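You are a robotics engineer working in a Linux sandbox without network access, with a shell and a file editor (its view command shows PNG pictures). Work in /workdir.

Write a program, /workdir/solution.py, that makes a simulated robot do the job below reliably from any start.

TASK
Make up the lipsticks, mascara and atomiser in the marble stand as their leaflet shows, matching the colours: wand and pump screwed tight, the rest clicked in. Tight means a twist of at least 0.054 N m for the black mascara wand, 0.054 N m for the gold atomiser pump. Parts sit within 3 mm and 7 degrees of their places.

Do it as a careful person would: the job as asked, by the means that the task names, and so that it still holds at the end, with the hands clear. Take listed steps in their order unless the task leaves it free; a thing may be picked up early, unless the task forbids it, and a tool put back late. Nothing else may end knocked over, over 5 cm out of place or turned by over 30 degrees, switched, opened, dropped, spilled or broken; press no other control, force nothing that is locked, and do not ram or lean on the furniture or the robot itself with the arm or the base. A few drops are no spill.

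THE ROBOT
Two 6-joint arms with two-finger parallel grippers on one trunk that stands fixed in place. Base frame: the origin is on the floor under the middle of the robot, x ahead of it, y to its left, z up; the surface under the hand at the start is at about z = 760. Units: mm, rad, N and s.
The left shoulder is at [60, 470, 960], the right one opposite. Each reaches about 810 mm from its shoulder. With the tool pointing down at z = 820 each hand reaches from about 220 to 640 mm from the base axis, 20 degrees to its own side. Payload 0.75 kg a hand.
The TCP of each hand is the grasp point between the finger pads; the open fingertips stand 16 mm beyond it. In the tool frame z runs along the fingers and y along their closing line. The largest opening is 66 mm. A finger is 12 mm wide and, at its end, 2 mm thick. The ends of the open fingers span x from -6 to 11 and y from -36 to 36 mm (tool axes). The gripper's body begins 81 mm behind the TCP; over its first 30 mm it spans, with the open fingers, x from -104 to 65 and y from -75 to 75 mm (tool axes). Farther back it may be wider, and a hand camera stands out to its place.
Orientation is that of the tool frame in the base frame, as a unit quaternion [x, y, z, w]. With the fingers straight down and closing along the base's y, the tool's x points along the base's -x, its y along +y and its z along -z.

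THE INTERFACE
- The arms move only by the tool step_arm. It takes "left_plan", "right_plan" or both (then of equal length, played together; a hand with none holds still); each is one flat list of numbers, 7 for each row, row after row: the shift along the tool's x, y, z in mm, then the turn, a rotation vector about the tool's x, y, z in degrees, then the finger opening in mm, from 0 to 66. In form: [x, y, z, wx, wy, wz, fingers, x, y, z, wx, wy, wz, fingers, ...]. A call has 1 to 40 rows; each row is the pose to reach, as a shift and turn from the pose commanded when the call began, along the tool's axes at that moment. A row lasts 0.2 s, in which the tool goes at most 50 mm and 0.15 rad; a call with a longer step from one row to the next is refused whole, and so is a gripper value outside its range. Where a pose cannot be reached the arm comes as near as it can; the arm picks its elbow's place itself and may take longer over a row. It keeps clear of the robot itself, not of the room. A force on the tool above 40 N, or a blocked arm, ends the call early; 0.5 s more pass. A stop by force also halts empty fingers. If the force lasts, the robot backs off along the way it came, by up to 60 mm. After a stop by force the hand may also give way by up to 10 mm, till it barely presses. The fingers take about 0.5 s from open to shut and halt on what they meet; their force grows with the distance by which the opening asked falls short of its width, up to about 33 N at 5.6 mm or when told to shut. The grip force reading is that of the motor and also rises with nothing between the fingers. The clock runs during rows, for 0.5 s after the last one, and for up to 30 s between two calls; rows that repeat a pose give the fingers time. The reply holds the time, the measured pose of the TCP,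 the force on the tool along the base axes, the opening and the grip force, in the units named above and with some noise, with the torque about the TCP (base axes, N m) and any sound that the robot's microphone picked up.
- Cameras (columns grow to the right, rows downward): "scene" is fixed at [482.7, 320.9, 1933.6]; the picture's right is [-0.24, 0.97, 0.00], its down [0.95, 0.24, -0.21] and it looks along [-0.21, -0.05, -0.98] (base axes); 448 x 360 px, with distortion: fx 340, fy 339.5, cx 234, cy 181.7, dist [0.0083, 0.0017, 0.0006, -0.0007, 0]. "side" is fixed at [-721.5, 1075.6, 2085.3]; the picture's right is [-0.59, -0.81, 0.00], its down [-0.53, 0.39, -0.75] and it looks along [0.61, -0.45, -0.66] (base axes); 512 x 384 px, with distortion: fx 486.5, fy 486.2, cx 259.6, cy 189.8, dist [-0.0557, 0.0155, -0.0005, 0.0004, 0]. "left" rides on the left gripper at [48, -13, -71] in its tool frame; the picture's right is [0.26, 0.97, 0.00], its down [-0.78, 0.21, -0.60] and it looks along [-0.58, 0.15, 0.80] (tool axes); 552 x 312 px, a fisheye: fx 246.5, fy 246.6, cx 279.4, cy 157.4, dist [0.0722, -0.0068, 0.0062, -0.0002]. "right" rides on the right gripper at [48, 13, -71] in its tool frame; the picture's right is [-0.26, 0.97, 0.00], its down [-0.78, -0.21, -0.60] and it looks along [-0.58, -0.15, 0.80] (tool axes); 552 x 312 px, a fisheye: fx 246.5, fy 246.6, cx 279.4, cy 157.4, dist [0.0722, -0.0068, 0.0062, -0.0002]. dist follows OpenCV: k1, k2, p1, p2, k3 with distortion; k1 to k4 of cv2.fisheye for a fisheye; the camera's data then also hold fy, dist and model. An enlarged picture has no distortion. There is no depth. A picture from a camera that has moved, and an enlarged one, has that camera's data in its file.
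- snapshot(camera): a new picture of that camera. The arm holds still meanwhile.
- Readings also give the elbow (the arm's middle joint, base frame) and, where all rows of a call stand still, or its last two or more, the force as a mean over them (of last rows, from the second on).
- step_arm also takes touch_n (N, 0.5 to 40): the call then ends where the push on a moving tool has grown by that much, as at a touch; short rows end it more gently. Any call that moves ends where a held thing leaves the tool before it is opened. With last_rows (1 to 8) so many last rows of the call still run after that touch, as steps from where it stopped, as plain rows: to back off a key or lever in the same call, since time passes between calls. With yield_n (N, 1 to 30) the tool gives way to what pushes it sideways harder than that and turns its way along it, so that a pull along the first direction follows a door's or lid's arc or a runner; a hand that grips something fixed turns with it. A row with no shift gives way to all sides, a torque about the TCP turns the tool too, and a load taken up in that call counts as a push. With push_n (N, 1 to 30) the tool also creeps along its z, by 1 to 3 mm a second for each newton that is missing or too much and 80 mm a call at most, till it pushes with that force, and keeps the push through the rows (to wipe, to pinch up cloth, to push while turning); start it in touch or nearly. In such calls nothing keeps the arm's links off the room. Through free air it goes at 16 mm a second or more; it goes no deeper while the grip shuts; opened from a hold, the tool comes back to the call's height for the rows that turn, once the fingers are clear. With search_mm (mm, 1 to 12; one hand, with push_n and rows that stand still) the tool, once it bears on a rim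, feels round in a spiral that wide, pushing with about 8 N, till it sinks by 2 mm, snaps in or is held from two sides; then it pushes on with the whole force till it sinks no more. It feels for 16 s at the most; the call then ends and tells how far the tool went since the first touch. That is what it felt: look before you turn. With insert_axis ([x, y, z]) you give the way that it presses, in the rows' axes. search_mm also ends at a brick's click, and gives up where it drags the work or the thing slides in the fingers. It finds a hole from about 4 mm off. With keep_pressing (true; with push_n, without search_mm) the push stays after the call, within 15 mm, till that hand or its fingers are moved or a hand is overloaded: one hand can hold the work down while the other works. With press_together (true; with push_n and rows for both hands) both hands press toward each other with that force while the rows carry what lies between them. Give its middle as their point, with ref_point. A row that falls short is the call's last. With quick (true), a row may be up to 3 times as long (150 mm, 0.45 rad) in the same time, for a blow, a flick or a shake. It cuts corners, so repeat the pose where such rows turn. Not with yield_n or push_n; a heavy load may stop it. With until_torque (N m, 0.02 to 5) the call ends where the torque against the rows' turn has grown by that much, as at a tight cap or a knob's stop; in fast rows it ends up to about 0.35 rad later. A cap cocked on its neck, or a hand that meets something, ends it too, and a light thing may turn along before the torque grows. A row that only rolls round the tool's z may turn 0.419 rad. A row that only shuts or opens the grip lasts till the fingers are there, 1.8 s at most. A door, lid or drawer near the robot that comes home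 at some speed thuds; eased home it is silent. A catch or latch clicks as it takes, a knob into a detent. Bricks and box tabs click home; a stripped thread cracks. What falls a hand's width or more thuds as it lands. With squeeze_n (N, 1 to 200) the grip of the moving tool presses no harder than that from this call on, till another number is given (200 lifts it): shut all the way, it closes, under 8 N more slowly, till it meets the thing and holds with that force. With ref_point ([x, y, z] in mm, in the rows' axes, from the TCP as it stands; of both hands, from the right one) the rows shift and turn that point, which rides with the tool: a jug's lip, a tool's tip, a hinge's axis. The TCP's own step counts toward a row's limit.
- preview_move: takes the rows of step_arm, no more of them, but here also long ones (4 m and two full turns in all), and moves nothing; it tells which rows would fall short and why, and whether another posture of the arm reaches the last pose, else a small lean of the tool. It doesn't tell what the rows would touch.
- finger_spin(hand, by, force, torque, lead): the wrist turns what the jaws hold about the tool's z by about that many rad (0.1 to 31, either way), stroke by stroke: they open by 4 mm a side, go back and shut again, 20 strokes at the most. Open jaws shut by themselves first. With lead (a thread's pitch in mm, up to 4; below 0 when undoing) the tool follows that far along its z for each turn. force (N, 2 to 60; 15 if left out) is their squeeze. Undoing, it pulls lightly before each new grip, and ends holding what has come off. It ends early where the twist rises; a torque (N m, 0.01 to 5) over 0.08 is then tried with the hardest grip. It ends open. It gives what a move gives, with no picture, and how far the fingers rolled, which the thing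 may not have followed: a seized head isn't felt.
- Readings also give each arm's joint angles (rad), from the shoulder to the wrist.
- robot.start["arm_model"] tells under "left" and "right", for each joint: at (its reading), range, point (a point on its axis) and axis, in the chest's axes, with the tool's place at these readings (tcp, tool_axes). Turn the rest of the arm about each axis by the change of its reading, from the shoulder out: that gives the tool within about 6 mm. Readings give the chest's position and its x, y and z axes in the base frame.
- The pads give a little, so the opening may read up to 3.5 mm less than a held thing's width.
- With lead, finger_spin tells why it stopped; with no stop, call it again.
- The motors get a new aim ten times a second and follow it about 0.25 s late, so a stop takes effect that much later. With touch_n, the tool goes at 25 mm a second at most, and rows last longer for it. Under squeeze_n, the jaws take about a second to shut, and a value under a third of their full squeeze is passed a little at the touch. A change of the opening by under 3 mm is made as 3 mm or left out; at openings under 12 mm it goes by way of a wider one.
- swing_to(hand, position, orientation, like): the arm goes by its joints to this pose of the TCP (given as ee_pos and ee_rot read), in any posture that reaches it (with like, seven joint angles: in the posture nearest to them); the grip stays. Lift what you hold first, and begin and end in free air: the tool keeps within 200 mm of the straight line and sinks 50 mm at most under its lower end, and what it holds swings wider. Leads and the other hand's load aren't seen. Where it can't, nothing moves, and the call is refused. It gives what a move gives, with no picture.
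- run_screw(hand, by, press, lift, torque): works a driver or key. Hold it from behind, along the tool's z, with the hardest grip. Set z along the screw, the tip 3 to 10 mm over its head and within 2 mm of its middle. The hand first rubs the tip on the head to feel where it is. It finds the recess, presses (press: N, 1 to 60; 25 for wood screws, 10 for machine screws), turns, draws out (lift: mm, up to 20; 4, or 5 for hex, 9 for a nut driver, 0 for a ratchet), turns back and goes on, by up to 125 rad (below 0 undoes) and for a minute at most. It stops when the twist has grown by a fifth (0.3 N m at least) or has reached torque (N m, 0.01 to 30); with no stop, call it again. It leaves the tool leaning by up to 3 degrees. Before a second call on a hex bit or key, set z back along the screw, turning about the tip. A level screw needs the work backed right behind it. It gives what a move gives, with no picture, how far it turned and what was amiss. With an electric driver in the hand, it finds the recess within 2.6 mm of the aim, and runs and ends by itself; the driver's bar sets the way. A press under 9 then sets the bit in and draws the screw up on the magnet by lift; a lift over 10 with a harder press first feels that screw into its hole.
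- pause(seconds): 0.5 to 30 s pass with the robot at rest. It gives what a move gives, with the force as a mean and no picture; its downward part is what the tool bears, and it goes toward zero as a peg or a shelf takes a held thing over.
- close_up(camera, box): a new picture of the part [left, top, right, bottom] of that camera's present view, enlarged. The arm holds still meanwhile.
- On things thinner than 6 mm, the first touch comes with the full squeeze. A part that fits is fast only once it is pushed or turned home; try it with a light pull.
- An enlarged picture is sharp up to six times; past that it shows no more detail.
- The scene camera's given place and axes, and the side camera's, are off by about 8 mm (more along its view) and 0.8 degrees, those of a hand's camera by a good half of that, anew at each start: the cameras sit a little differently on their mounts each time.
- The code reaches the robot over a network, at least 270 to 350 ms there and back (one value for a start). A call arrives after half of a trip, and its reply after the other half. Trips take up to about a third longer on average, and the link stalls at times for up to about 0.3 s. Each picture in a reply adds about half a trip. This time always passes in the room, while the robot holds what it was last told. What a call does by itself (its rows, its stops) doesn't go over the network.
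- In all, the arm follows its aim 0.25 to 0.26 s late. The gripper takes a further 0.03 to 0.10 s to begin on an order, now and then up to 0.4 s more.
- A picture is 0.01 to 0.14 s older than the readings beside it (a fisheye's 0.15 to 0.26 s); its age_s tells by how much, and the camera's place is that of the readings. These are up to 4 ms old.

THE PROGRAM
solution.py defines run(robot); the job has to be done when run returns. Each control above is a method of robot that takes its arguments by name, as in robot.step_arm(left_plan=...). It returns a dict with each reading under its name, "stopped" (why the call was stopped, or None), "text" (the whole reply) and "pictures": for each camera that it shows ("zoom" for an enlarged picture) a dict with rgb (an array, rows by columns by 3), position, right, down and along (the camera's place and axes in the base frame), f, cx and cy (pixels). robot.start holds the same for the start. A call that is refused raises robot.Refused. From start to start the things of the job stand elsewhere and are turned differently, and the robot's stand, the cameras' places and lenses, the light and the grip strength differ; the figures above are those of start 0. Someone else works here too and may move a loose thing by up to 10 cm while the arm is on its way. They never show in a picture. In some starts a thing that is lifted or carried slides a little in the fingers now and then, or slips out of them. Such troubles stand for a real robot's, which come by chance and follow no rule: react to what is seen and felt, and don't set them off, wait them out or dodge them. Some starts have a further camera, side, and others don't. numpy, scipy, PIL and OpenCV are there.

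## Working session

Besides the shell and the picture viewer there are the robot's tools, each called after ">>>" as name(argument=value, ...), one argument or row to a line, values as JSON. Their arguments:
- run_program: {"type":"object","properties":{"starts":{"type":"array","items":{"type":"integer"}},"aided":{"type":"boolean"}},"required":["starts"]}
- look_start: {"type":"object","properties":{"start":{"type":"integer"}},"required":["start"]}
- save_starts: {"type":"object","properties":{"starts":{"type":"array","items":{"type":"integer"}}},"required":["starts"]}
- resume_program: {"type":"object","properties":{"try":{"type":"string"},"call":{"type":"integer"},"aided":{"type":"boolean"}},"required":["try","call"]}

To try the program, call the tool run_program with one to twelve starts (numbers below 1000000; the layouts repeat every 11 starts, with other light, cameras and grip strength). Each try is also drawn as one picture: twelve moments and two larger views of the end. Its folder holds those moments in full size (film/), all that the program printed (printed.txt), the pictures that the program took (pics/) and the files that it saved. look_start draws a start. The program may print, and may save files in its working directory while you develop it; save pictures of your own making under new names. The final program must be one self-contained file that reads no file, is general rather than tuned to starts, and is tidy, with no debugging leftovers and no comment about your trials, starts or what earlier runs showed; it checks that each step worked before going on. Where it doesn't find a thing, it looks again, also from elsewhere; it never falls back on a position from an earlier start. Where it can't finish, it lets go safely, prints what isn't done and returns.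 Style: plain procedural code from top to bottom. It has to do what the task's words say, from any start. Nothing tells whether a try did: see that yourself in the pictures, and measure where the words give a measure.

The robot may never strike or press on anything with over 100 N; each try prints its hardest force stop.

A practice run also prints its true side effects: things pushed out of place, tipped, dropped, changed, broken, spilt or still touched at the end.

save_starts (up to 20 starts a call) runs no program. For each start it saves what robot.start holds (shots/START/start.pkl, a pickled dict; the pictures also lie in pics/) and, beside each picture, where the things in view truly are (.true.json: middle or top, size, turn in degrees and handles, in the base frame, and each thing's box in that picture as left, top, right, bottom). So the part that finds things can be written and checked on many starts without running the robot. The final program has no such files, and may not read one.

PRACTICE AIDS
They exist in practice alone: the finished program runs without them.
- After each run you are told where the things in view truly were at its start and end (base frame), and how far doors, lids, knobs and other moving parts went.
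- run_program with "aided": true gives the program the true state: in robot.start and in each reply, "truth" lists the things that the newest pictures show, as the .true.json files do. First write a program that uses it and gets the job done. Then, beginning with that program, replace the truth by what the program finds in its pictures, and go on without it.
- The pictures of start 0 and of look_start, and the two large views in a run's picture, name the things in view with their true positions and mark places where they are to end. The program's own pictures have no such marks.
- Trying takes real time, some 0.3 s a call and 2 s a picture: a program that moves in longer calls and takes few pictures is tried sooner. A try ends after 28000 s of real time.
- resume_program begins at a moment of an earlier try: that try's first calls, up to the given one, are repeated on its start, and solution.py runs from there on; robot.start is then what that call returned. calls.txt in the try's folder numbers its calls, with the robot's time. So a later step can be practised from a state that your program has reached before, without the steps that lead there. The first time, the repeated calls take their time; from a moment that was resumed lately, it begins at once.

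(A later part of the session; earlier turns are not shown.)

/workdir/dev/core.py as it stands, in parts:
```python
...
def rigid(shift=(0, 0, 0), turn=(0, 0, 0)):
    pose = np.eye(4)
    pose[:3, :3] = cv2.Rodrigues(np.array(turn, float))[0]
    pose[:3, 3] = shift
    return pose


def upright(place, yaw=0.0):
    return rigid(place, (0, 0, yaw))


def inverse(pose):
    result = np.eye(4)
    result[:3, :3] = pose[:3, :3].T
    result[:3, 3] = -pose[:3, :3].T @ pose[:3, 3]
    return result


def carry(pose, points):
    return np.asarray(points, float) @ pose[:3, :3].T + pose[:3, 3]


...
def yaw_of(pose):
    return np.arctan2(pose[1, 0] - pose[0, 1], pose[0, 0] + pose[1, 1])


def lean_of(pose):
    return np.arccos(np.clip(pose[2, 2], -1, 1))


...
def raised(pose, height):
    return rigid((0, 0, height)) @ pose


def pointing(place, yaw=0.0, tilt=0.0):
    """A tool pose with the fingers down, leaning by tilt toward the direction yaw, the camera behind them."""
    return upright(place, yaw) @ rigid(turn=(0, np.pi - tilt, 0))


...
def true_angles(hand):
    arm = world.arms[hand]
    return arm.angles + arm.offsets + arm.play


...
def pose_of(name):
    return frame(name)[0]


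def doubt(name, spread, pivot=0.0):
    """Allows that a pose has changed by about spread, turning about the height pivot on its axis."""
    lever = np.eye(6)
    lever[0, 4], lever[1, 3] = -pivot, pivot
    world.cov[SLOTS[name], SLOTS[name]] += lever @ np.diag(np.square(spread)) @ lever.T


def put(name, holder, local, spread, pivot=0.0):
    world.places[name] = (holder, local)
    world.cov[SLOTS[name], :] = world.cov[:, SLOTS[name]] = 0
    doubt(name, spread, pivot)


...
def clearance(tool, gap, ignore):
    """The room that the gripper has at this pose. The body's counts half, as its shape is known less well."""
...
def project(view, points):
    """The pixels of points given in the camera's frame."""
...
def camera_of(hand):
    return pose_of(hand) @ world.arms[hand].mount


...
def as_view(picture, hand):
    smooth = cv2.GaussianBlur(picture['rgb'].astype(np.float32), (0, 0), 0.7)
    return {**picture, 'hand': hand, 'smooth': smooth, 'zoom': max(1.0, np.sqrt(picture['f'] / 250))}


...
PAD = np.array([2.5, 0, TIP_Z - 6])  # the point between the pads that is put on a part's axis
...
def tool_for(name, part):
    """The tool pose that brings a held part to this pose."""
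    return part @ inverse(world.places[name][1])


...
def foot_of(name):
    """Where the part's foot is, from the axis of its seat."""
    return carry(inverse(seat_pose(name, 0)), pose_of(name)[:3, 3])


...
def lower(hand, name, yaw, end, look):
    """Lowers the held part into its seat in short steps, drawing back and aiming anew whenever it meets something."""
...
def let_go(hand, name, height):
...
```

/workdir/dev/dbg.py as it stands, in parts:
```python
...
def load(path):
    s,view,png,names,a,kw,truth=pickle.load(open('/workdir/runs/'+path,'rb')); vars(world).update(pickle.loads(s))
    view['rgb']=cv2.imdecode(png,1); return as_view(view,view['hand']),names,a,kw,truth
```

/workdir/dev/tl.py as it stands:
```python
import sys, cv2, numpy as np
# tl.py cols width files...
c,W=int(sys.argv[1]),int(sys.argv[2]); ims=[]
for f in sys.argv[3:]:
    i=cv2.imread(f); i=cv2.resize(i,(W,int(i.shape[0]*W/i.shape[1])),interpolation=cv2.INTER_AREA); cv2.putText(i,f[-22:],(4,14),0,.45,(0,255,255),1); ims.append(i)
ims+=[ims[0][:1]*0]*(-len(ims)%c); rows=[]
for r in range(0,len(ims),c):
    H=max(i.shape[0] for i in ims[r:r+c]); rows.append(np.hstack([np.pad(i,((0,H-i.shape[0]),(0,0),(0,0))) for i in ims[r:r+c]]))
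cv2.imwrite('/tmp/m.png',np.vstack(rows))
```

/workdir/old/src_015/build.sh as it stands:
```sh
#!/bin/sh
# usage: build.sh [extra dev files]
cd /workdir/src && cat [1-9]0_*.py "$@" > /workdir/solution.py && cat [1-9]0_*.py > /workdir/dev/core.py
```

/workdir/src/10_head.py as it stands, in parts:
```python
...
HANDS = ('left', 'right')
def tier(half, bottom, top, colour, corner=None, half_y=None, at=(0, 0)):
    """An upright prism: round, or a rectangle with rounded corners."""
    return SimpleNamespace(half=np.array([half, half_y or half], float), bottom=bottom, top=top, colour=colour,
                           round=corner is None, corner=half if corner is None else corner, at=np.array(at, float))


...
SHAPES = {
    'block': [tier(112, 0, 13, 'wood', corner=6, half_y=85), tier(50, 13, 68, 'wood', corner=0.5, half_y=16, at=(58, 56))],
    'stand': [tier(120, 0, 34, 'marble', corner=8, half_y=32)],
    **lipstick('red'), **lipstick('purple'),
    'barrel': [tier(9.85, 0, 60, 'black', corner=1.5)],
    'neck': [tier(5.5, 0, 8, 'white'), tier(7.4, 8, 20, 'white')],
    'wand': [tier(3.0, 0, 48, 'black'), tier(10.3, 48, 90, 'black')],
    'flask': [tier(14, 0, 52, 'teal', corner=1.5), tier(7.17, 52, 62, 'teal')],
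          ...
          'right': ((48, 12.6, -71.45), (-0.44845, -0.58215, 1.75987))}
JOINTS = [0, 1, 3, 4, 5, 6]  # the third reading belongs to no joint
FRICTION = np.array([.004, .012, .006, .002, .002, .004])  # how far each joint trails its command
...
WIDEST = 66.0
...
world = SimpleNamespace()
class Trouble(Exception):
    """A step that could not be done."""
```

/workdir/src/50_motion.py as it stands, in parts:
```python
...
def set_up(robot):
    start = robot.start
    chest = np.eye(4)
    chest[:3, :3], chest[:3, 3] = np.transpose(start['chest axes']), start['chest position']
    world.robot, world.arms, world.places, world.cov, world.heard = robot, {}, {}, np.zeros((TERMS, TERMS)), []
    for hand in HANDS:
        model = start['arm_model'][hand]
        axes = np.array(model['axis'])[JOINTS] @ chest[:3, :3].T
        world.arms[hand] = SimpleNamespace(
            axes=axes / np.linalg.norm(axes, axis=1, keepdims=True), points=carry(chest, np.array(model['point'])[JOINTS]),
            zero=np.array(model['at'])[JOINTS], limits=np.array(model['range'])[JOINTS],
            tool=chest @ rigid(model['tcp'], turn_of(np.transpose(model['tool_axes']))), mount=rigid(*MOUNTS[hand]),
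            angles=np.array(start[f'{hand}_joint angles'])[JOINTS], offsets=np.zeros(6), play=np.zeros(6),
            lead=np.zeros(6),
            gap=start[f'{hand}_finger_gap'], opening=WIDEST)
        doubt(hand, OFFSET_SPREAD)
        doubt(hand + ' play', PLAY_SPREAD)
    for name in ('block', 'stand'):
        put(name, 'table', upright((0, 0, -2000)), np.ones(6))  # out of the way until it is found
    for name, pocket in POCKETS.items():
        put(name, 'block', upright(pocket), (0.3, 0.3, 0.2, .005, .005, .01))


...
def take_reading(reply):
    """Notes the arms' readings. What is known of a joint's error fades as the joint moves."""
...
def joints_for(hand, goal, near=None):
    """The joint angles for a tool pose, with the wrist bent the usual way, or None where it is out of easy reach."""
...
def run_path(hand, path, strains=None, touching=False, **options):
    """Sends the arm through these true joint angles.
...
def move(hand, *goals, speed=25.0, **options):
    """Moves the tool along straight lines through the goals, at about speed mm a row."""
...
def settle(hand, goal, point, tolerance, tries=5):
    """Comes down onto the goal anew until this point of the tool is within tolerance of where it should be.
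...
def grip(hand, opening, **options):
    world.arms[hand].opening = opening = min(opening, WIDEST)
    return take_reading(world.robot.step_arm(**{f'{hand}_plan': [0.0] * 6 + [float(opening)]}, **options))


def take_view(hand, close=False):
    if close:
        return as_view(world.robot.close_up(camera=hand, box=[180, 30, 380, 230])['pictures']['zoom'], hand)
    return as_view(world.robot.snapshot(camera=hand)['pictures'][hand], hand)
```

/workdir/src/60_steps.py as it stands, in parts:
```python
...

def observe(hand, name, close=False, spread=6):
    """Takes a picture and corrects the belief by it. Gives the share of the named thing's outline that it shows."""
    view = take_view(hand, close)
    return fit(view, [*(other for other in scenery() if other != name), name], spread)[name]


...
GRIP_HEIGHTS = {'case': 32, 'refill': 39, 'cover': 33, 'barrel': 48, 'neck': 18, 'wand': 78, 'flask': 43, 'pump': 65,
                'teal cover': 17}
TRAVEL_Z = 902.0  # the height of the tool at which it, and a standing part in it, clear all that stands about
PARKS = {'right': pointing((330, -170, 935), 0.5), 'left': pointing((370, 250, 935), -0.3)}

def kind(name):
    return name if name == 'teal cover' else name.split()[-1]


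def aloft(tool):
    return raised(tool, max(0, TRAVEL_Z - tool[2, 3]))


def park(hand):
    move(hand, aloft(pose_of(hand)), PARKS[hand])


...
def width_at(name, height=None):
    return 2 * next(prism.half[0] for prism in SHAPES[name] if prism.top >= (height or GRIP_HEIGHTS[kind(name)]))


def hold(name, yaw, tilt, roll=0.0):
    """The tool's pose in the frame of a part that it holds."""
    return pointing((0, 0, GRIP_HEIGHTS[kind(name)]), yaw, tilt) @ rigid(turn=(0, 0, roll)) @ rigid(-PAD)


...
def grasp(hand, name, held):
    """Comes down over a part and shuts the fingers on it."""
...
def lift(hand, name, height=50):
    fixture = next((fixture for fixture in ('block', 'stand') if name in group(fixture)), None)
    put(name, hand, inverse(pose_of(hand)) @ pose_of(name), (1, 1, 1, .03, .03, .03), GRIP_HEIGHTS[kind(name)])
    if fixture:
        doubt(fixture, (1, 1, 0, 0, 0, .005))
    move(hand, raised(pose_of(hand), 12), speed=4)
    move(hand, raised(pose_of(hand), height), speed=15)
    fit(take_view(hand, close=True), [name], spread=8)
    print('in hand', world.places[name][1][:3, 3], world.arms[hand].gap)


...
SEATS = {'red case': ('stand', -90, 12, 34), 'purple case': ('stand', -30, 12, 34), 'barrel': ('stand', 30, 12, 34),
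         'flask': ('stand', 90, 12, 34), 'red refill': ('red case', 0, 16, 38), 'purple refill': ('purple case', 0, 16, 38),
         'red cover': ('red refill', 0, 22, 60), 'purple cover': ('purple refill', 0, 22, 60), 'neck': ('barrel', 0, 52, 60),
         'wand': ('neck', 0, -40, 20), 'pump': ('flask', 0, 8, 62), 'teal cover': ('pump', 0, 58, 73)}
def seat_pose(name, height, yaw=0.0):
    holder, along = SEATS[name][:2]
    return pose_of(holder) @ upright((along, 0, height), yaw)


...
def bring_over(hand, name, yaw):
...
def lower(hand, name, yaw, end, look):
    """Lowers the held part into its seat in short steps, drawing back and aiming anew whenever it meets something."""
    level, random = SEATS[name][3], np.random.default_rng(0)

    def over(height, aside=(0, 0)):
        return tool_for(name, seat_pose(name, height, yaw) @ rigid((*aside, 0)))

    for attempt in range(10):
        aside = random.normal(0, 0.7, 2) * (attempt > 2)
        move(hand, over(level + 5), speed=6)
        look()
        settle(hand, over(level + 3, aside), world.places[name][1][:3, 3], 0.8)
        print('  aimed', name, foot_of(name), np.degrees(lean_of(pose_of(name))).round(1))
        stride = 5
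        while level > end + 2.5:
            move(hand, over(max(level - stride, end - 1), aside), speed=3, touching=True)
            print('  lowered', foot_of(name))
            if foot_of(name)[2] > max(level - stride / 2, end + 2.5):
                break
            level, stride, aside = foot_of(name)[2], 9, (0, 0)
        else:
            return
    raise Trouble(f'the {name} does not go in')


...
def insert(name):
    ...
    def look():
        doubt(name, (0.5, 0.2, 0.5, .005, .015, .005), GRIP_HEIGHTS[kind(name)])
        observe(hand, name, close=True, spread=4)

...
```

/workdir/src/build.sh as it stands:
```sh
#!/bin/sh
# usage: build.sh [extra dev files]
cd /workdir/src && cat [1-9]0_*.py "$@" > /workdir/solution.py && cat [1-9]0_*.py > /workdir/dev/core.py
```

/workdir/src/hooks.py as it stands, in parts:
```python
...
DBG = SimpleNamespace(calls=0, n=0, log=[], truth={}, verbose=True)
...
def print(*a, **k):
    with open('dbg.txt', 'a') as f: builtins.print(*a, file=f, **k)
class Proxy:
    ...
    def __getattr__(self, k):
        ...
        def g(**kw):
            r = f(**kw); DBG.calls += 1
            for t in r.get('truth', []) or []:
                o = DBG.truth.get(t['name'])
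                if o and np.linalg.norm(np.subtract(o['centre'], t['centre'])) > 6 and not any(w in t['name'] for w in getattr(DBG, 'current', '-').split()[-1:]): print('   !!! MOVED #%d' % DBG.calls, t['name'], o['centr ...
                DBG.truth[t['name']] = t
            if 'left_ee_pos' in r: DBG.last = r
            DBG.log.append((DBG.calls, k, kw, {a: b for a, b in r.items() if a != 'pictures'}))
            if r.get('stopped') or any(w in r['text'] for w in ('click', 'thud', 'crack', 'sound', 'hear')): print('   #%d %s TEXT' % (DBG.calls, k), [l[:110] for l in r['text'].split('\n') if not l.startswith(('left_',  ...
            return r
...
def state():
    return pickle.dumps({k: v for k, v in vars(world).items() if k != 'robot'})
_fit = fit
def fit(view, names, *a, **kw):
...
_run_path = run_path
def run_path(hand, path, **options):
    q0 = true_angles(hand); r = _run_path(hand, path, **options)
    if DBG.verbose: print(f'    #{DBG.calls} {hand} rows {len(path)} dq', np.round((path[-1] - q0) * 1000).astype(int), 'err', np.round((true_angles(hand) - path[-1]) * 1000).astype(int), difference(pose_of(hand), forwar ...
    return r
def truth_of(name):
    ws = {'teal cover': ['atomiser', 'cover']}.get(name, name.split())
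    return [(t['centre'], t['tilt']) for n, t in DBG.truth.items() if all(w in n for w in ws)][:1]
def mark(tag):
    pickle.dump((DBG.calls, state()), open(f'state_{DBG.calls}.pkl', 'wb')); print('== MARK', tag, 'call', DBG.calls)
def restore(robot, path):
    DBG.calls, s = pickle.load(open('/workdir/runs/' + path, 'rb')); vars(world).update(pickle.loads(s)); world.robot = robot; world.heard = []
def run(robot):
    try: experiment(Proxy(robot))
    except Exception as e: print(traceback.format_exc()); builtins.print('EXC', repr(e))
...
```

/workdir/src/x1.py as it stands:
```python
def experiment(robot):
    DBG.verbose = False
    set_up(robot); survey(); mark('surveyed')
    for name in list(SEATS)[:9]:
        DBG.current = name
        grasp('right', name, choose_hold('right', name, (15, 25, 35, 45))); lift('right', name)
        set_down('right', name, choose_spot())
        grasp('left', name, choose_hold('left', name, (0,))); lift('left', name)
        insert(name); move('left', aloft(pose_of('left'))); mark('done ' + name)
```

```bash
cd /workdir/src && python3 - <<'E'
s=open('hooks.py').read()
s=s.replace("if o and np.linalg.norm","if o and any(w in t['name'] for w in ('red ', 'purple ', 'mascara', 'atomiser', 'marble', 'block')) and np.linalg.norm")
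s=s.replace("def run_path(hand, path, **options):\n    q0 = true_angles(hand); r = _run_path(hand, path, **options)","def run_path(hand, path, *a, **options):\n    q0 = true_angles(hand); r = _run_path(hand, path, *a, **options)")
s=s.replace("world.heard = []\n","world.heard = []\n    for h in HANDS: world.arms[h].lens = {k: v for k, v in pickle.load(open('/workdir/shots/0/start.pkl', 'rb'))['pictures'][h].items()} if not hasattr(world.arms[h], 'lens') else world.arms[h].lens\n")
s=s.replace("return pickle.dumps({k: v for k, v in vars(world).items() if k != 'robot'})","return pickle.dumps({k: v for k, v in vars(world).items() if k != 'robot'})")
open('hooks.py','w').write(s)

s=open('50_motion.py').read()
s=s.replace("""            lead=np.zeros(6),
            gap=start[f'{hand}_finger_gap'], opening=WIDEST)""","""            lead=np.zeros(6), gap=start[f'{hand}_finger_gap'], opening=WIDEST,
            lens={key: start['pictures'][hand][key] for key in ('model', 'dist', 'f', 'fy', 'cx', 'cy')})""")
a=s.index('def take_view')
s=s[:a]+'''def take_view(hand, point=None, half=100):
    """A picture from a hand's camera: the whole of it, or enlarged about a point."""
    if point is None:
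        return as_view(world.robot.snapshot(camera=hand)['pictures'][hand], hand)
    pixel = project(world.arms[hand].lens, carry(inverse(camera_of(hand)), point))
    middle = np.clip(pixel, half, np.subtract(PICTURE_SIZE, half)).round().astype(int)
    box = [*(middle - half).tolist(), *(middle + half).tolist()]
    return as_view(world.robot.close_up(camera=hand, box=box)['pictures']['zoom'], hand)


'''
open('50_motion.py','w').write(s)
s=open('10_head.py').read()
s=s.replace("JOINTS = [","PICTURE_SIZE = (552, 312)\nJOINTS = [")
open('10_head.py','w').write(s)

s=open('60_steps.py').read()
s=s.replace('''def observe(hand, name, close=False, spread=6):
    """Takes a picture and corrects the belief by it. Gives the share of the named thing's outline that it shows."""
    view = take_view(hand, close)
''','''def middle_of(name):
    return carry(pose_of(name), (0, 0, SHAPES[name][-1].top / 2))


def observe(hand, name, point=None, spread=6, half=100):
    """Takes a picture and corrects the belief by it. Gives the share of the named thing's outline that it shows."""
    view = take_view(hand, point, half)
''')
s=s.replace("fit(take_view(hand, close=True), [name], spread=8)","fit(take_view(hand, middle_of(name)), [name], spread=8)")
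s=s.replace("observe(hand, name, close=True, spread=4)","observe(hand, name, middle_of(name), spread=4)")
s=s.replace("PARKS = {'right': pointing((330, -170, 935), 0.5), 'left': pointing((370, 250, 935), -0.3)}","PARKS = {'right': pointing((330, -220, 935), 0.5), 'left': pointing((370, 300, 935), -0.3)}")
s=s.replace("""    raise Trouble(f'the {name} does not go in')""","""        if SEATS[name][0] == 'stand' and level < SEATS[name][3] - 3:
            return  # it has entered, and slides down by itself once it is let go
    raise Trouble(f'the {name} does not go in')""")
s=s.replace("""        move(hand, over(level + 5), speed=6)
        look()
        settle(hand, over(level + 3, aside), world.places[name][1][:3, 3], 0.8)
""","""        move(hand, over(level + 5), speed=6)
        look()
        if level == SEATS[name][3]:
            settle(hand, over(level + 3, aside), world.places[name][1][:3, 3], 0.8)
""")
s+='''def bearing(hand, place):
    x, y = place[:2] - world.arms[hand].points[1, :2]
    return np.arctan2(y, x)


def slant_options(hand, name, part, tilt):
    """The ways to hold a long part at this pose with the tool slanting and its camera on top: cost, heading, joints."""
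    options = []
    for swerve in np.radians(np.arange(-45, 46, 7.5)):
        heading = bearing(hand, part[:3, 3]) + swerve
        tool = part @ hold(name, heading - yaw_of(part), tilt, np.pi)
        low = joints_for(hand, tool)
        high = None if low is None else joints_for(hand, raised(tool, 80), low)
        if high is not None and min(low[4], high[4]) > 0.3 and np.abs(high - low).max() < 1 and high[2] > 0.75:
            room = clearance(tool, width_at(name) + 14, [name])
            if room > 3:
                options.append((-min(room, 10) / 10 - min(low[4], high[4], 0.5) - 3 * min(high[2], 1), heading, low))
    return options


def plan_transfer(name):
    """The wand and the pump don't stand by themselves, so one hand has to reach both places, by slanting the tool.

    Gives that hand, its hold, and the part's turn on its seat.
    """
    start, end = pose_of(name), seat_pose(name, SEATS[name][2])
    for tilt in np.radians(np.arange(30, 76, 5)):
        for hand in HANDS:
            outward = 1 if hand == 'right' else -1
            plans = [(cost + more + 0.3 * np.abs(first - last).max() - 0.3 * outward * there, here, there)
                     for cost, here, first in slant_options(hand, name, start, tilt)
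                     for more, there, last in slant_options(hand, name, end, tilt)]
            if plans:
                _, here, there = min(plans)
                print('transfer', name, hand, np.degrees([tilt, here, there]))
                return hand, hold(name, here - yaw_of(start), tilt, np.pi), there - here + yaw_of(start) - yaw_of(end)
    raise Trouble(f'neither hand reaches both the {name} and its seat')


def watch(hand, point):
    """Brings a hand's camera to where it sees this point from the side."""
    heading = bearing(hand, point)
    world.arms[hand].opening = WIDEST
    for distance in range(190, 400, 20):
        tool = pointing((*(point[:2] - distance * np.array([np.cos(heading), np.sin(heading)])), 915), heading, 0.4)
        angles = joints_for(hand, tool)
        if angles is not None and angles[2] > 0.8:
            return move(hand, aloft(pose_of(hand)), tool)
    raise Trouble(f'the {hand} hand cannot look at the stand')


def thread_in(name):
    hand, held, yaw = plan_transfer(name)
    other = HANDS[hand == 'left']
    park(other)
    grasp(hand, name, held)
    lift(hand, name, 65)
    mark('lifted ' + name)
    bring_over(hand, name, yaw)
    watch(other, seat_pose(name, 0)[:3, 3])
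    observe(other, name)

    def look():
        doubt(name, (0.5, 0.2, 0.5, .005, .015, .005), GRIP_HEIGHTS[kind(name)])
        observe(other, name, carry(pose_of(name), (0, 0, 25)), spread=4, half=70)
        observe(hand, name, middle_of(name), spread=3)

    look()
    mark('hover ' + name)
    return hand, yaw, look


'''
open('60_steps.py','w').write(s)
E
sed -i "s/insert(name); move('left', aloft(pose_of('left')))/insert(name); park('left')/" x1.py
cat > x2.py <<'E'
def experiment(robot):
    DBG.verbose = True
    restore(robot,'015_start2/state_386.pkl')
    for n in list(SEATS)[:9]:
        h,x,z,_=SEATS[n]; put(n,h,upright((x,0,z),yaw_of(world.places[n][1])),(.3,.3,.3,.01,.01,.02))
    doubt('stand',(1,1,0,0,0,.01)); doubt('block',(1,1,0,0,0,.01))
    park('left')
    thread_in('wand')
E
./build.sh hooks.py x2.py; python3 -c "
import pickle; print({k:v for k,v in pickle.load(open('/workdir/shots/0/start.pkl','rb'))['pictures']['left'].items() if k!='rgb'})"
```

```text
{'position': array([ 271.9,  143.4, 1109.5]), 'right': array([-0.2517,  0.9676,  0.0198]), 'down': array([0.7837, 0.1917, 0.5908]), 'along': array([ 0.5678,  0.1642, -0.8066]), 'f': 246.5, 'cx': 279.4, 'cy': 157.4, 'fy': 246.6, 'dist': array([ 0.0722, -0.0068,  0.0062, -0.0002]), 'model': 'fisheye', 'age_s': 0.221}
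```

>>> resume_program(
  try="015_start2",
  call=386,
  aided=true,
)

```text
start 2: the program ran to its end; ended at 799 s after 19 calls; force stops 0; side effects: ts wand is still touched; picture: runs/020_start2/film.png
truly, at the start (base frame, mm): marble stand middle [462.0, 220.0, 777.0], turned -71.0 degrees; red lipstick case middle [368.0, -98.0, 784.0], turned -101.0 degrees; purple lipstick case middle [504.0, -7.0, 784.0], turned -101.0 degrees; black mascara barrel middle [493.0, -64.0, 795.0], turned -101.0 degrees; teal atomiser flask middle [413.0, -166.0, 796.0], turned -101.0 degrees; red lipstick refill middle [436.0, -53.0, 795.0], turned -101.0 degrees; purple lipstick refill middle [379.0, -41.0, 795.0], turned -101.0 degrees; red lipstick cover middle [390.0, 16.0, 786.0], turned -101.0 degrees; purple lipstick cover middle [447.0, 4.0, 786.0], turned -101.0 degrees; white mascara neck middle [357.0, -155.0, 775.0], turned -101.0 degrees; black mascara wand middle [482.0, -121.0, 825.0], turned -101.0 degrees; gold atomiser pump middle [470.0, -178.0, 820.0], turned -101.0 degrees; teal atomiser cover middle [425.0, -110.0, 776.0], turned -101.0 degrees; refill block middle [432.0, -81.0, 794.0], turned -101.0 degrees; eye pencil middle [719.0, 82.0, 835.0], turned -89.0 degrees
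truly, at the end (base frame, mm): marble stand middle [462.0, 221.0, 777.0], turned -71.0 degrees; red lipstick case middle [433.0, 307.0, 791.0], turned 19.0 degrees; purple lipstick case middle [452.0, 249.0, 791.0], turned -71.0 degrees; black mascara barrel middle [471.0, 193.0, 802.0], turned 18.0 degrees; teal atomiser flask middle [490.0, 136.0, 803.0], turned 19.0 degrees; red lipstick refill middle [433.0, 307.0, 818.0], turned -14.0 degrees; purple lipstick refill middle [452.0, 249.0, 818.0], turned -15.0 degrees; red lipstick cover middle [433.0, 307.0, 832.0], turned -5.0 degrees; purple lipstick cover middle [452.0, 249.0, 832.0], turned -49.0 degrees; white mascara neck middle [471.0, 193.0, 834.0], turned -5.0 degrees; black mascara wand middle [473.0, 186.0, 916.0], turned -51.0 degrees; gold atomiser pump middle [469.0, -180.0, 820.0], turned -100.0 degrees; teal atomiser cover middle [423.0, -113.0, 776.0], turned -100.0 degrees; refill block middle [430.0, -85.0, 794.0], turned -100.0 degrees; eye pencil middle [719.0, 82.0, 835.0], turned -89.0 degrees; slim lipstick cap middle [736.0, 157.0, 828.0], turned 170.0 degrees
```

```bash
cd /workdir; cut -c1-200 runs/020_start2/dbg.txt; ls runs/020_start2/fits/*.jpg
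```

```text
    #387 left rows 11 dq [ -95 -531  716    4 -198 -720] err [ 10 -15   8   1  -8   3] [-2.4 -2.9  3. ] F [5.0, -3.9, 0.3] f 
transfer wand left [ 50.   -46.95   3.48]
    #388 right rows 4 dq [-124 -161  170   -7   12 -126] err [ 3  5 -3 -1 -4 -5] [ 0.6  1.8 -1.1] F [3.7, 5.6, -0.6] f 
    #389 left rows 30 dq [  448   610  -693  -311  -574 -2272] err [-4 14 -3  6  6 -1] [ 1.2  2.2 -8.7] F [-5.4, 6.7, 1.5] f 
    #390 left rows 13 dq [  34  244 -378   40  -67 -732] err [ -3   6 -11  20   7 -20] [ 0.7 -0.5 -0.5] F [-6.9, 9.9, 0.9] f 
  fit 1 #391 left z1.0 neck(14) all 0.75 own 0.00 moved [ 0.06 -1.79 -0.73] [-0.32 -0.09 -0.04]
    #392 left rows 2 dq [  7  28  17 -59 -45  70] err [  2   2  -5 -16  -2  14] [ 0.5 -1.2  1.7] F [1.0, 0.2, 3.2] f 
  fit 2 #393 left z1.0 wand(14) all 0.76 own 0.76 moved [ 0.92 -0.18  0.13] [ 0.07 -0.09 -0.06]
    #394 left rows 5 dq [ -1  32  22 -18 -49  23] err [ 2 -1 -2  4  5 -3] [-1.2 -0.5  0.3] F [1.7, -1.7, 2.8] f 
    #395 left rows 5 dq [-2  1  2 -4 -5  3] err [ 0  1 -3 -3  1  3] [ 0.3 -0.3  0.5] F [0.8, 0.4, 2.6] f 
at grasp [-0.35  0.33 -0.46  0.    0.   -0.  ]
   !!! MOVED #397 black mascara wand [480.0, -124.0, 825.0] -101.0 -> [480.0, -124.0, 833.0] -101.0 0
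    #397 left rows 4 dq [  0 -17  -7  17  23 -19] err [  0   5   4  -3 -10   0] [-0.2 -0.2 -4. ] F [3.7, -5.8, -4.1] f 
   !!! MOVED #398 black mascara wand [480.0, -124.0, 833.0] -101.0 -> [478.0, -122.0, 895.0] -101.0 1
    #398 left rows 5 dq [  0 -71 -84  76 149 -87] err [0 1 2 1 8 1] [-0.7  1.2 -2.8] F [0.3, -0.6, -3.8] f 
  fit 3 #399 left z1.6 wand(1) all 0.44 own 0.44 moved [-1.89 -0.63  0.02] [-0.69  1.99 -0.  ]
in hand [-58.48  -1.66  57.6 ] 19.4
== MARK lifted wand call 399
   !!! MOVED #400 black mascara wand [478.0, -122.0, 896.0] -101.0 -> [473.0, 186.0, 917.0] -50.0 4
    #400 left rows 23 dq [-136 -659 1119 -948  120 1452] err [  3 -10  -1   3  -9  11] [-1.1 -3.2  4.3] F [0.2, -1.2, 3.0] f 
  fit 4 #401 left z1.0 wand(14) all 0.68 own 0.61 moved [ 2.68 -0.33 -0.62] [-0.04 -2.12 -0.  ]
    #402 right rows 12 dq [ 263  507 -668    2 -237 -241] err [-3 18 -2  3  0  0] [  0.7  -0.7 -10. ] F [-5.5, -9.2, -0.1] f 
  fit 5 #403 right z1.0 wand(14) all 0.77 own 0.43 moved [-0.68  2.14  1.51] [ 0.46  0.12 -0.02]
  fit 6 #404 right z1.8 wand(14) all 0.68 own 0.56 moved [-0.14 -0.09  0.28] [-0.06  0.31 -0.02]
  fit 7 #405 left z1.6 wand(14) all 0.55 own 0.48 moved [-0.29 -0.12 -0.12] [0.05 0.18 0.05]
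== MARK hover wand call 405
runs/020_start2/fits/001.jpg
runs/020_start2/fits/002.jpg
runs/020_start2/fits/003.jpg
runs/020_start2/fits/004.jpg
runs/020_start2/fits/005.jpg
runs/020_start2/fits/006.jpg
runs/020_start2/fits/007.jpg
```

```bash
cd /workdir/dev; python3 tl.py 3 560 ../runs/020_start2/fits/00[1-7].jpg ../runs/020_start2/pics/*zoom.png
```

```text
(no output)
```

View /tmp/m.png

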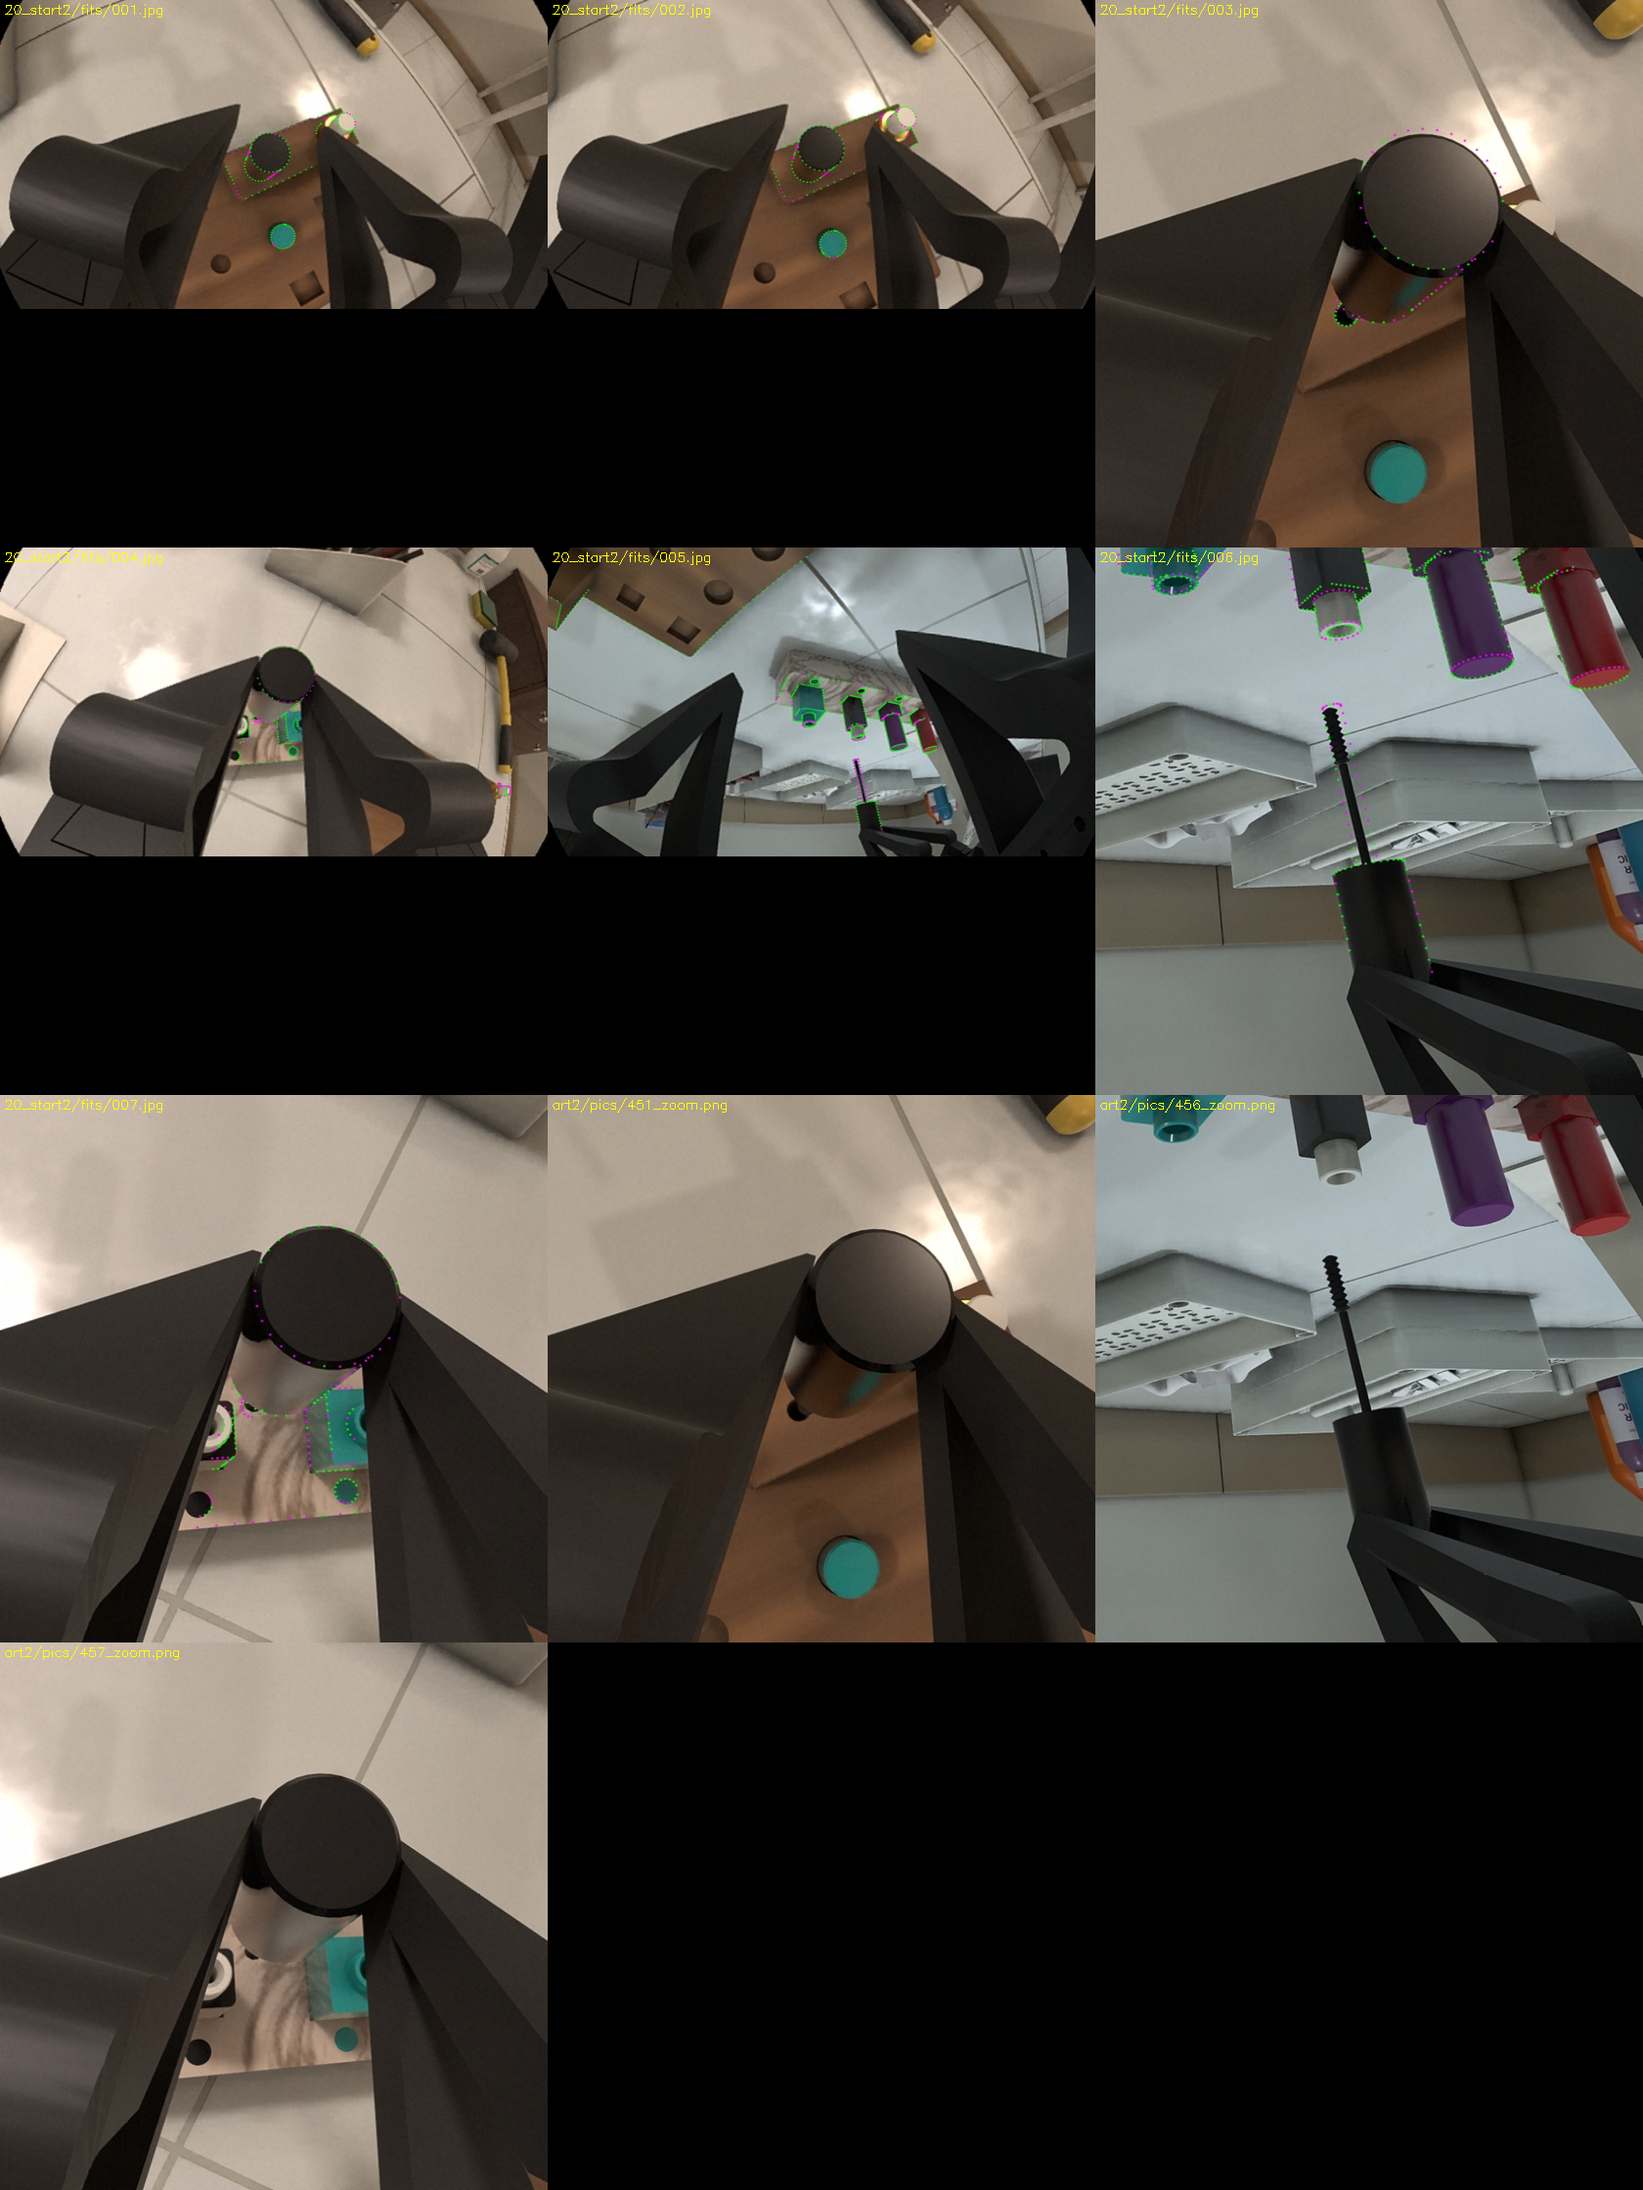

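```bash
cd /workdir/src && python3 - <<'E'
s=open('10_head.py').read()
s=s.replace("'wand': [tier(3.0, 0, 48, 'black'), tier(10.3, 48, 90, 'black')]","'wand': [tier(2.2, 0, 17, 'black'), tier(1.5, 17, 48, 'black'), tier(10.3, 48, 89.4, 'black')]")
open('10_head.py','w').write(s)
s=open('hooks.py').read()
s=s.replace("def mark(tag):","""def versus(name, ref):
    a, b = truth_of(name), truth_of(ref)
    return ('belief', (middle_of(name) - middle_of(ref)).round(1), np.degrees(lean_of(pose_of(name))).round(1), 'truth', np.subtract(a[0][0], b[0][0]), a[0][1], b[0][1]) if a and b else ()
def mark(tag):""")
open('hooks.py','w').write(s)
E
cat > x2.py <<'E'
def experiment(robot):
    DBG.verbose = True; DBG.current='wand'
    restore(robot,'020_start2/state_405.pkl')
    name,hand,other='wand','left','right'
    yaw=yaw_of(inverse(seat_pose(name,0))@pose_of(name))
    def look():
        doubt(name, (0.5, 0.2, 0.5, .005, .015, .005), GRIP_HEIGHTS[kind(name)])
        observe(other, name, carry(pose_of(name), (0, 0, 25)), spread=4, half=70)
        observe(hand, name, middle_of(name), spread=3)
        print('   look',foot_of(name),*versus(name,'neck'))
    grip(hand,0); look()
    move(hand,tool_for(name,seat_pose(name,35,yaw)),speed=6); look()
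    lower(hand,name,yaw,-27,look)
    look(); mark('in')
E
./build.sh hooks.py x2.py
```

```text
(no output)
```

>>> resume_program(
  try="020_start2",
  call=405,
  aided=true,
)

```text
start 2: the program ran to its end; ended at 823 s after 19 calls; force stops 0; side effects: ts wand is still touched; picture: runs/021_start2/film.png
truly, at the start (base frame, mm): marble stand middle [462.0, 220.0, 777.0], turned -71.0 degrees; red lipstick case middle [368.0, -98.0, 784.0], turned -101.0 degrees; purple lipstick case middle [504.0, -7.0, 784.0], turned -101.0 degrees; black mascara barrel middle [493.0, -64.0, 795.0], turned -101.0 degrees; teal atomiser flask middle [413.0, -166.0, 796.0], turned -101.0 degrees; red lipstick refill middle [436.0, -53.0, 795.0], turned -101.0 degrees; purple lipstick refill middle [379.0, -41.0, 795.0], turned -101.0 degrees; red lipstick cover middle [390.0, 16.0, 786.0], turned -101.0 degrees; purple lipstick cover middle [447.0, 4.0, 786.0], turned -101.0 degrees; white mascara neck middle [357.0, -155.0, 775.0], turned -101.0 degrees; black mascara wand middle [482.0, -121.0, 825.0], turned -101.0 degrees; gold atomiser pump middle [470.0, -178.0, 820.0], turned -101.0 degrees; teal atomiser cover middle [425.0, -110.0, 776.0], turned -101.0 degrees; refill block middle [432.0, -81.0, 794.0], turned -101.0 degrees; eye pencil middle [719.0, 82.0, 835.0], turned -89.0 degrees
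truly, at the end (base frame, mm): marble stand middle [462.0, 221.0, 777.0], turned -71.0 degrees; red lipstick case middle [433.0, 307.0, 791.0], turned 19.0 degrees; purple lipstick case middle [452.0, 249.0, 791.0], turned -71.0 degrees; black mascara barrel middle [471.0, 193.0, 802.0], turned 19.0 degrees; teal atomiser flask middle [490.0, 136.0, 803.0], turned 19.0 degrees; red lipstick cover middle [433.0, 307.0, 832.0], turned -5.0 degrees; purple lipstick cover middle [452.0, 249.0, 832.0], turned -49.0 degrees; white mascara neck middle [471.0, 193.0, 834.0], turned -5.0 degrees; black mascara wand middle [472.0, 193.0, 842.0], turned -50.0 degrees; gold atomiser pump middle [469.0, -180.0, 820.0], turned -100.0 degrees; teal atomiser cover middle [423.0, -113.0, 776.0], turned -100.0 degrees; refill block middle [430.0, -85.0, 794.0], turned -100.0 degrees; slim lipstick cap middle [736.0, 157.0, 828.0], turned 170.0 degrees; lipstick cap middle [737.0, 181.0, 816.0], turned 172.0 degrees; eye pencil middle [719.0, 82.0, 835.0], turned -89.0 degrees; lipstick cap middle [738.0, 206.0, 806.0], turned 174.0 degrees
```

```bash
cd /workdir; cut -c1-170 runs/021_start2/dbg.txt | head -70
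```

```text
  fit 1 #407 right z1.8 wand(14) all 0.78 own 0.70 moved [-0.22  0.22  0.26] [ 0.09 -0.32  0.03]
  fit 2 #408 left z1.6 wand(14) all 0.83 own 0.71 moved [0.32 0.15 0.17] [ 0.25 -0.03 -0.07]
   look [ 5.41 -7.63 46.72] belief [ 2.1 -6.2 81.4] 3.5 truth [ 2. -6. 82.] 4 0
    #409 left rows 3 dq [ -5  20  -5  40  15 -60] err [ 3 -1  2 -6  1  3] [-0.7 -0.8  0.6] F [-3.7, 2.7, 0.3] f 
  fit 3 #410 right z1.8 wand(14) all 0.80 own 0.75 moved [-0.1   0.12  0.18] [ 0.02 -0.22  0.04]
  fit 4 #411 left z1.6 wand(14) all 0.77 own 0.68 moved [-0.09 -0.03 -0.05] [ 0.03  0.2  -0.  ]
   look [-0.1  -0.47 35.92] belief [-0.5 -0.2 70.6] 0.4 truth [-1. -1. 71.] 1 0
    #412 left rows 2 dq [ -2  22   7 -22 -11  35] err [ 2 -1  2  3  1 -6] [-1.2 -0.2 -0.5] F [-1.2, 0.2, 2.6] f 
  fit 5 #413 right z1.9 wand(14) all 0.81 own 0.74 moved [ 0.49  0.12 -0.16] [ 0.01 -0.28  0.  ]
  fit 6 #414 left z1.6 wand(14) all 0.80 own 0.62 moved [-0.17 -0.09 -0.01] [-0.07  0.13  0.03]
   look [-1.05 -0.34 24.38] belief [-1.1  0.  59.1] 0.1 truth [-1.  0. 60.] 0 0
    #415 left rows 5 dq [-2  4  0 -7 -1 11] err [ -1   2  -7   9   0 -11] [ 0.8 -0.8  0.2] F [0.0, -0.1, 3.2] f 
    #416 left rows 5 dq [ 1 -2  7 -9  0 11] err [-1 -5  8 -8 -8 10] [-0.6  0.4  0.2] F [0.3, -1.4, 2.9] f 
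  aimed wand [-0.42 -0.25 23.17] 0.7
    #417 left rows 3 dq [  1  21   0 -18   0  24] err [-3  2  0  2  1 -3] [ 0.6  1.2 -1. ] F [-1.6, 0.2, 1.1] f 
  lowered [ 0.06  1.52 13.96]
    #418 left rows 4 dq [  3  19   9 -35 -10  47] err [-3  2  0  0  6  3] [ 0.8  2.1 -0.6] F [-0.1, 1.0, 1.6] f 
  lowered [0.36 2.51 4.38]
    #419 left rows 4 dq [  3  18   8 -32 -14  39] err [-2  1 -3  7  3 -7] [0.8 1.1 0.1] F [0.2, -0.1, 2.8] f 
  lowered [ 0.38  1.44 -4.51]
    #420 left rows 4 dq [  2  19   9 -37 -10  46] err [-2  1 -3  5 -1 -8] [0.9 0.3 0.3] F [1.2, -1.1, 1.8] f 
  lowered [  0.67   0.57 -13.25]
    #421 left rows 4 dq [  2  19   8 -34  -5  47] err [ -2   1  -4  11   0 -13] [0.7 0.3 0.2] F [0.5, 0.1, 2.1] f 
  lowered [  0.24   0.55 -22.13]
    #422 left rows 2 dq [  2  13   7 -31  -4  39] err [ -2   1  -5  11  -1 -13] [ 0.8 -0.1 -0. ] F [0.8, -1.8, 3.3] f 
  lowered [  0.41   0.06 -28.05]
  fit 7 #423 right z1.9 wand(14) all 0.83 own 0.97 moved [0.87 0.38 0.55] [ 0.07 -0.25 -0.02]
  fit 8 #424 left z1.6 wand(14) all 0.77 own 0.67 moved [-0.33  0.07 -0.05] [0.02 0.13 0.  ]
   look [  1.15   0.27 -27.71] belief [ 1.3 -0.   7. ] 0.1 truth [1. 0. 8.] 0 0
== MARK in call 424
```

```bash
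cd /workdir/src && cat > x2.py <<'E'
def experiment(robot):
    DBG.verbose = False; DBG.current='wand'
    restore(robot,'021_start2/state_424.pkl')
    name,hand,other='wand','left','right'
    yaw=yaw_of(inverse(seat_pose(name,0))@pose_of(name))
    for z in (-32,-36,-40):
        move(hand,tool_for(name,seat_pose(name,z,yaw)),speed=3,touching=True); print(z,foot_of(name),*versus(name,'neck'))
    let_go(hand,name,foot_of(name)[2])
    observe(other, name, middle_of(name), spread=4, half=70); print(foot_of(name),*versus(name,'neck'))
    park(other)
    move(hand,raised(pose_of(hand),40))
    held=pointing((0,0,74),-0.4-yaw_of(pose_of(name)))@rigid((0,0,-PAD[2]))
    grasp(hand,name,held)
    print(world.arms[hand].gap,foot_of(name),*versus(name,'neck'))
    mark('gripped')
E
./build.sh hooks.py x2.py
```

```text
(no output)
```

>>> resume_program(
  try="021_start2",
  call=424,
  aided=true,
)

```text
start 2: the program ran to its end; ended at 855 s after 17 calls; force stops 0; side effects: ts wand is still touched; picture: runs/022_start2/film.png
truly, at the start (base frame, mm): marble stand middle [462.0, 220.0, 777.0], turned -71.0 degrees; red lipstick case middle [368.0, -98.0, 784.0], turned -101.0 degrees; purple lipstick case middle [504.0, -7.0, 784.0], turned -101.0 degrees; black mascara barrel middle [493.0, -64.0, 795.0], turned -101.0 degrees; teal atomiser flask middle [413.0, -166.0, 796.0], turned -101.0 degrees; red lipstick refill middle [436.0, -53.0, 795.0], turned -101.0 degrees; purple lipstick refill middle [379.0, -41.0, 795.0], turned -101.0 degrees; red lipstick cover middle [390.0, 16.0, 786.0], turned -101.0 degrees; purple lipstick cover middle [447.0, 4.0, 786.0], turned -101.0 degrees; white mascara neck middle [357.0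, -155.0, 775.0], turned -101.0 degrees; black mascara wand middle [482.0, -121.0, 825.0], turned -101.0 degrees; gold atomiser pump middle [470.0, -178.0, 820.0], turned -101.0 degrees; teal atomiser cover middle [425.0, -110.0, 776.0], turned -101.0 degrees; refill block middle [432.0, -81.0, 794.0], turned -101.0 degrees; eye pencil middle [719.0, 82.0, 835.0], turned -89.0 degrees
truly, at the end (base frame, mm): marble stand middle [462.0, 221.0, 777.0], turned -71.0 degrees; red lipstick case middle [433.0, 307.0, 791.0], turned 19.0 degrees; purple lipstick case middle [452.0, 249.0, 791.0], turned -71.0 degrees; black mascara barrel middle [472.0, 193.0, 802.0], turned 19.0 degrees; teal atomiser flask middle [490.0, 136.0, 803.0], turned 19.0 degrees; red lipstick cover middle [433.0, 307.0, 832.0], turned -5.0 degrees; purple lipstick cover middle [452.0, 249.0, 832.0], turned -49.0 degrees; white mascara neck middle [472.0, 193.0, 834.0], turned -5.0 degrees; black mascara wand middle [472.0, 193.0, 835.0], turned -51.0 degrees; gold atomiser pump middle [469.0, -180.0, 820.0], turned -100.0 degrees; teal atomiser cover middle [423.0, -113.0, 776.0], turned -100.0 degrees; refill block middle [430.0, -85.0, 794.0], turned -100.0 degrees; slim lipstick cap middle [736.0, 157.0, 828.0], turned 170.0 degrees; lipstick cap middle [737.0, 181.0, 816.0], turned 172.0 degrees; eye pencil middle [719.0, 82.0, 835.0], turned -89.0 degrees; lipstick cap middle [738.0, 206.0, 806.0], turned 174.0 degrees
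```

```bash
cd /workdir; cut -c1-170 runs/022_start2/dbg.txt | head -70
```

```text
-32 [  0.21   0.75 -32.48] belief [0.5 0.6 2.2] 0.1 truth [1. 0. 3.] 0 0
-36 [  0.47   0.18 -34.39] belief [0.6 0.1 0.3] 0.2 truth [0. 0. 1.] 0 0
-40 [  1.87   0.15 -34.73] belief [ 1.6 -0.2 -0. ] 0.5 truth [0. 0. 1.] 0 0
  fit 1 #431 left z1.0 wand(14) all 0.76 own 0.85 moved [-0.25  0.3   0.8 ] [-0.36  0.49 -0.01]
seated wand [  0.12  -0.01 -33.65] [([472.0, 193.0, 835.0], 0)]
  fit 2 #432 right z1.9 wand(14) all 0.78 own 0.77 moved [ 0.19 -0.13 -0.27] [-0.02  0.01 -0.08]
[  0.14  -0.02 -33.99] belief [ 0.5 -0.1  0.7] 0.5 truth [0. 0. 1.] 0 0
  fit 3 #437 left z1.0 wand(14) all 0.73 own 0.76 moved [1.18 1.62 0.35] [ 0.26 -0.24  0.22]
  fit 4 #439 left z1.0 wand(14) all 0.70 own 0.81 moved [0.54 0.33 0.1 ] [ 0.1  -0.13 -0.06]
at grasp [-0.26 -0.22 -0.31  0.    0.   -0.  ]
19.4 [  0.18   0.01 -34.  ] belief [ 0.5 -0.1  0.7] 0.3 truth [0. 0. 1.] 0 0
== MARK gripped call 441
```

```bash
cd /workdir/src && cat > x2.py <<'E'
def tw(): t=DBG.truth['black mascara wand']; return t['centre'],t['yaw'],t['tilt'],{k:v for k,v in t.items() if k not in ('name','centre','yaw','tilt','size','box')}
def experiment(robot):
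    DBG.verbose = False; DBG.current='wand'
    restore(robot,'022_start2/state_441.pkl')
    name,hand,other='wand','left','right'
    for i in range(7):
        r=take_reading(robot.finger_spin(hand=hand,by=3.0,force=15,lead=2.0))
        print(i,[l for l in r['text'].split('\n') if not l.startswith(('left_','right_','chest'))],r['left_ee_pos'],r['left_finger_gap'],r['left_ft_torque'],r['left_joint angles'][6])
        take_view(hand); print('   ',tw())
E
./build.sh hooks.py x2.py
```

```text
(no output)
```

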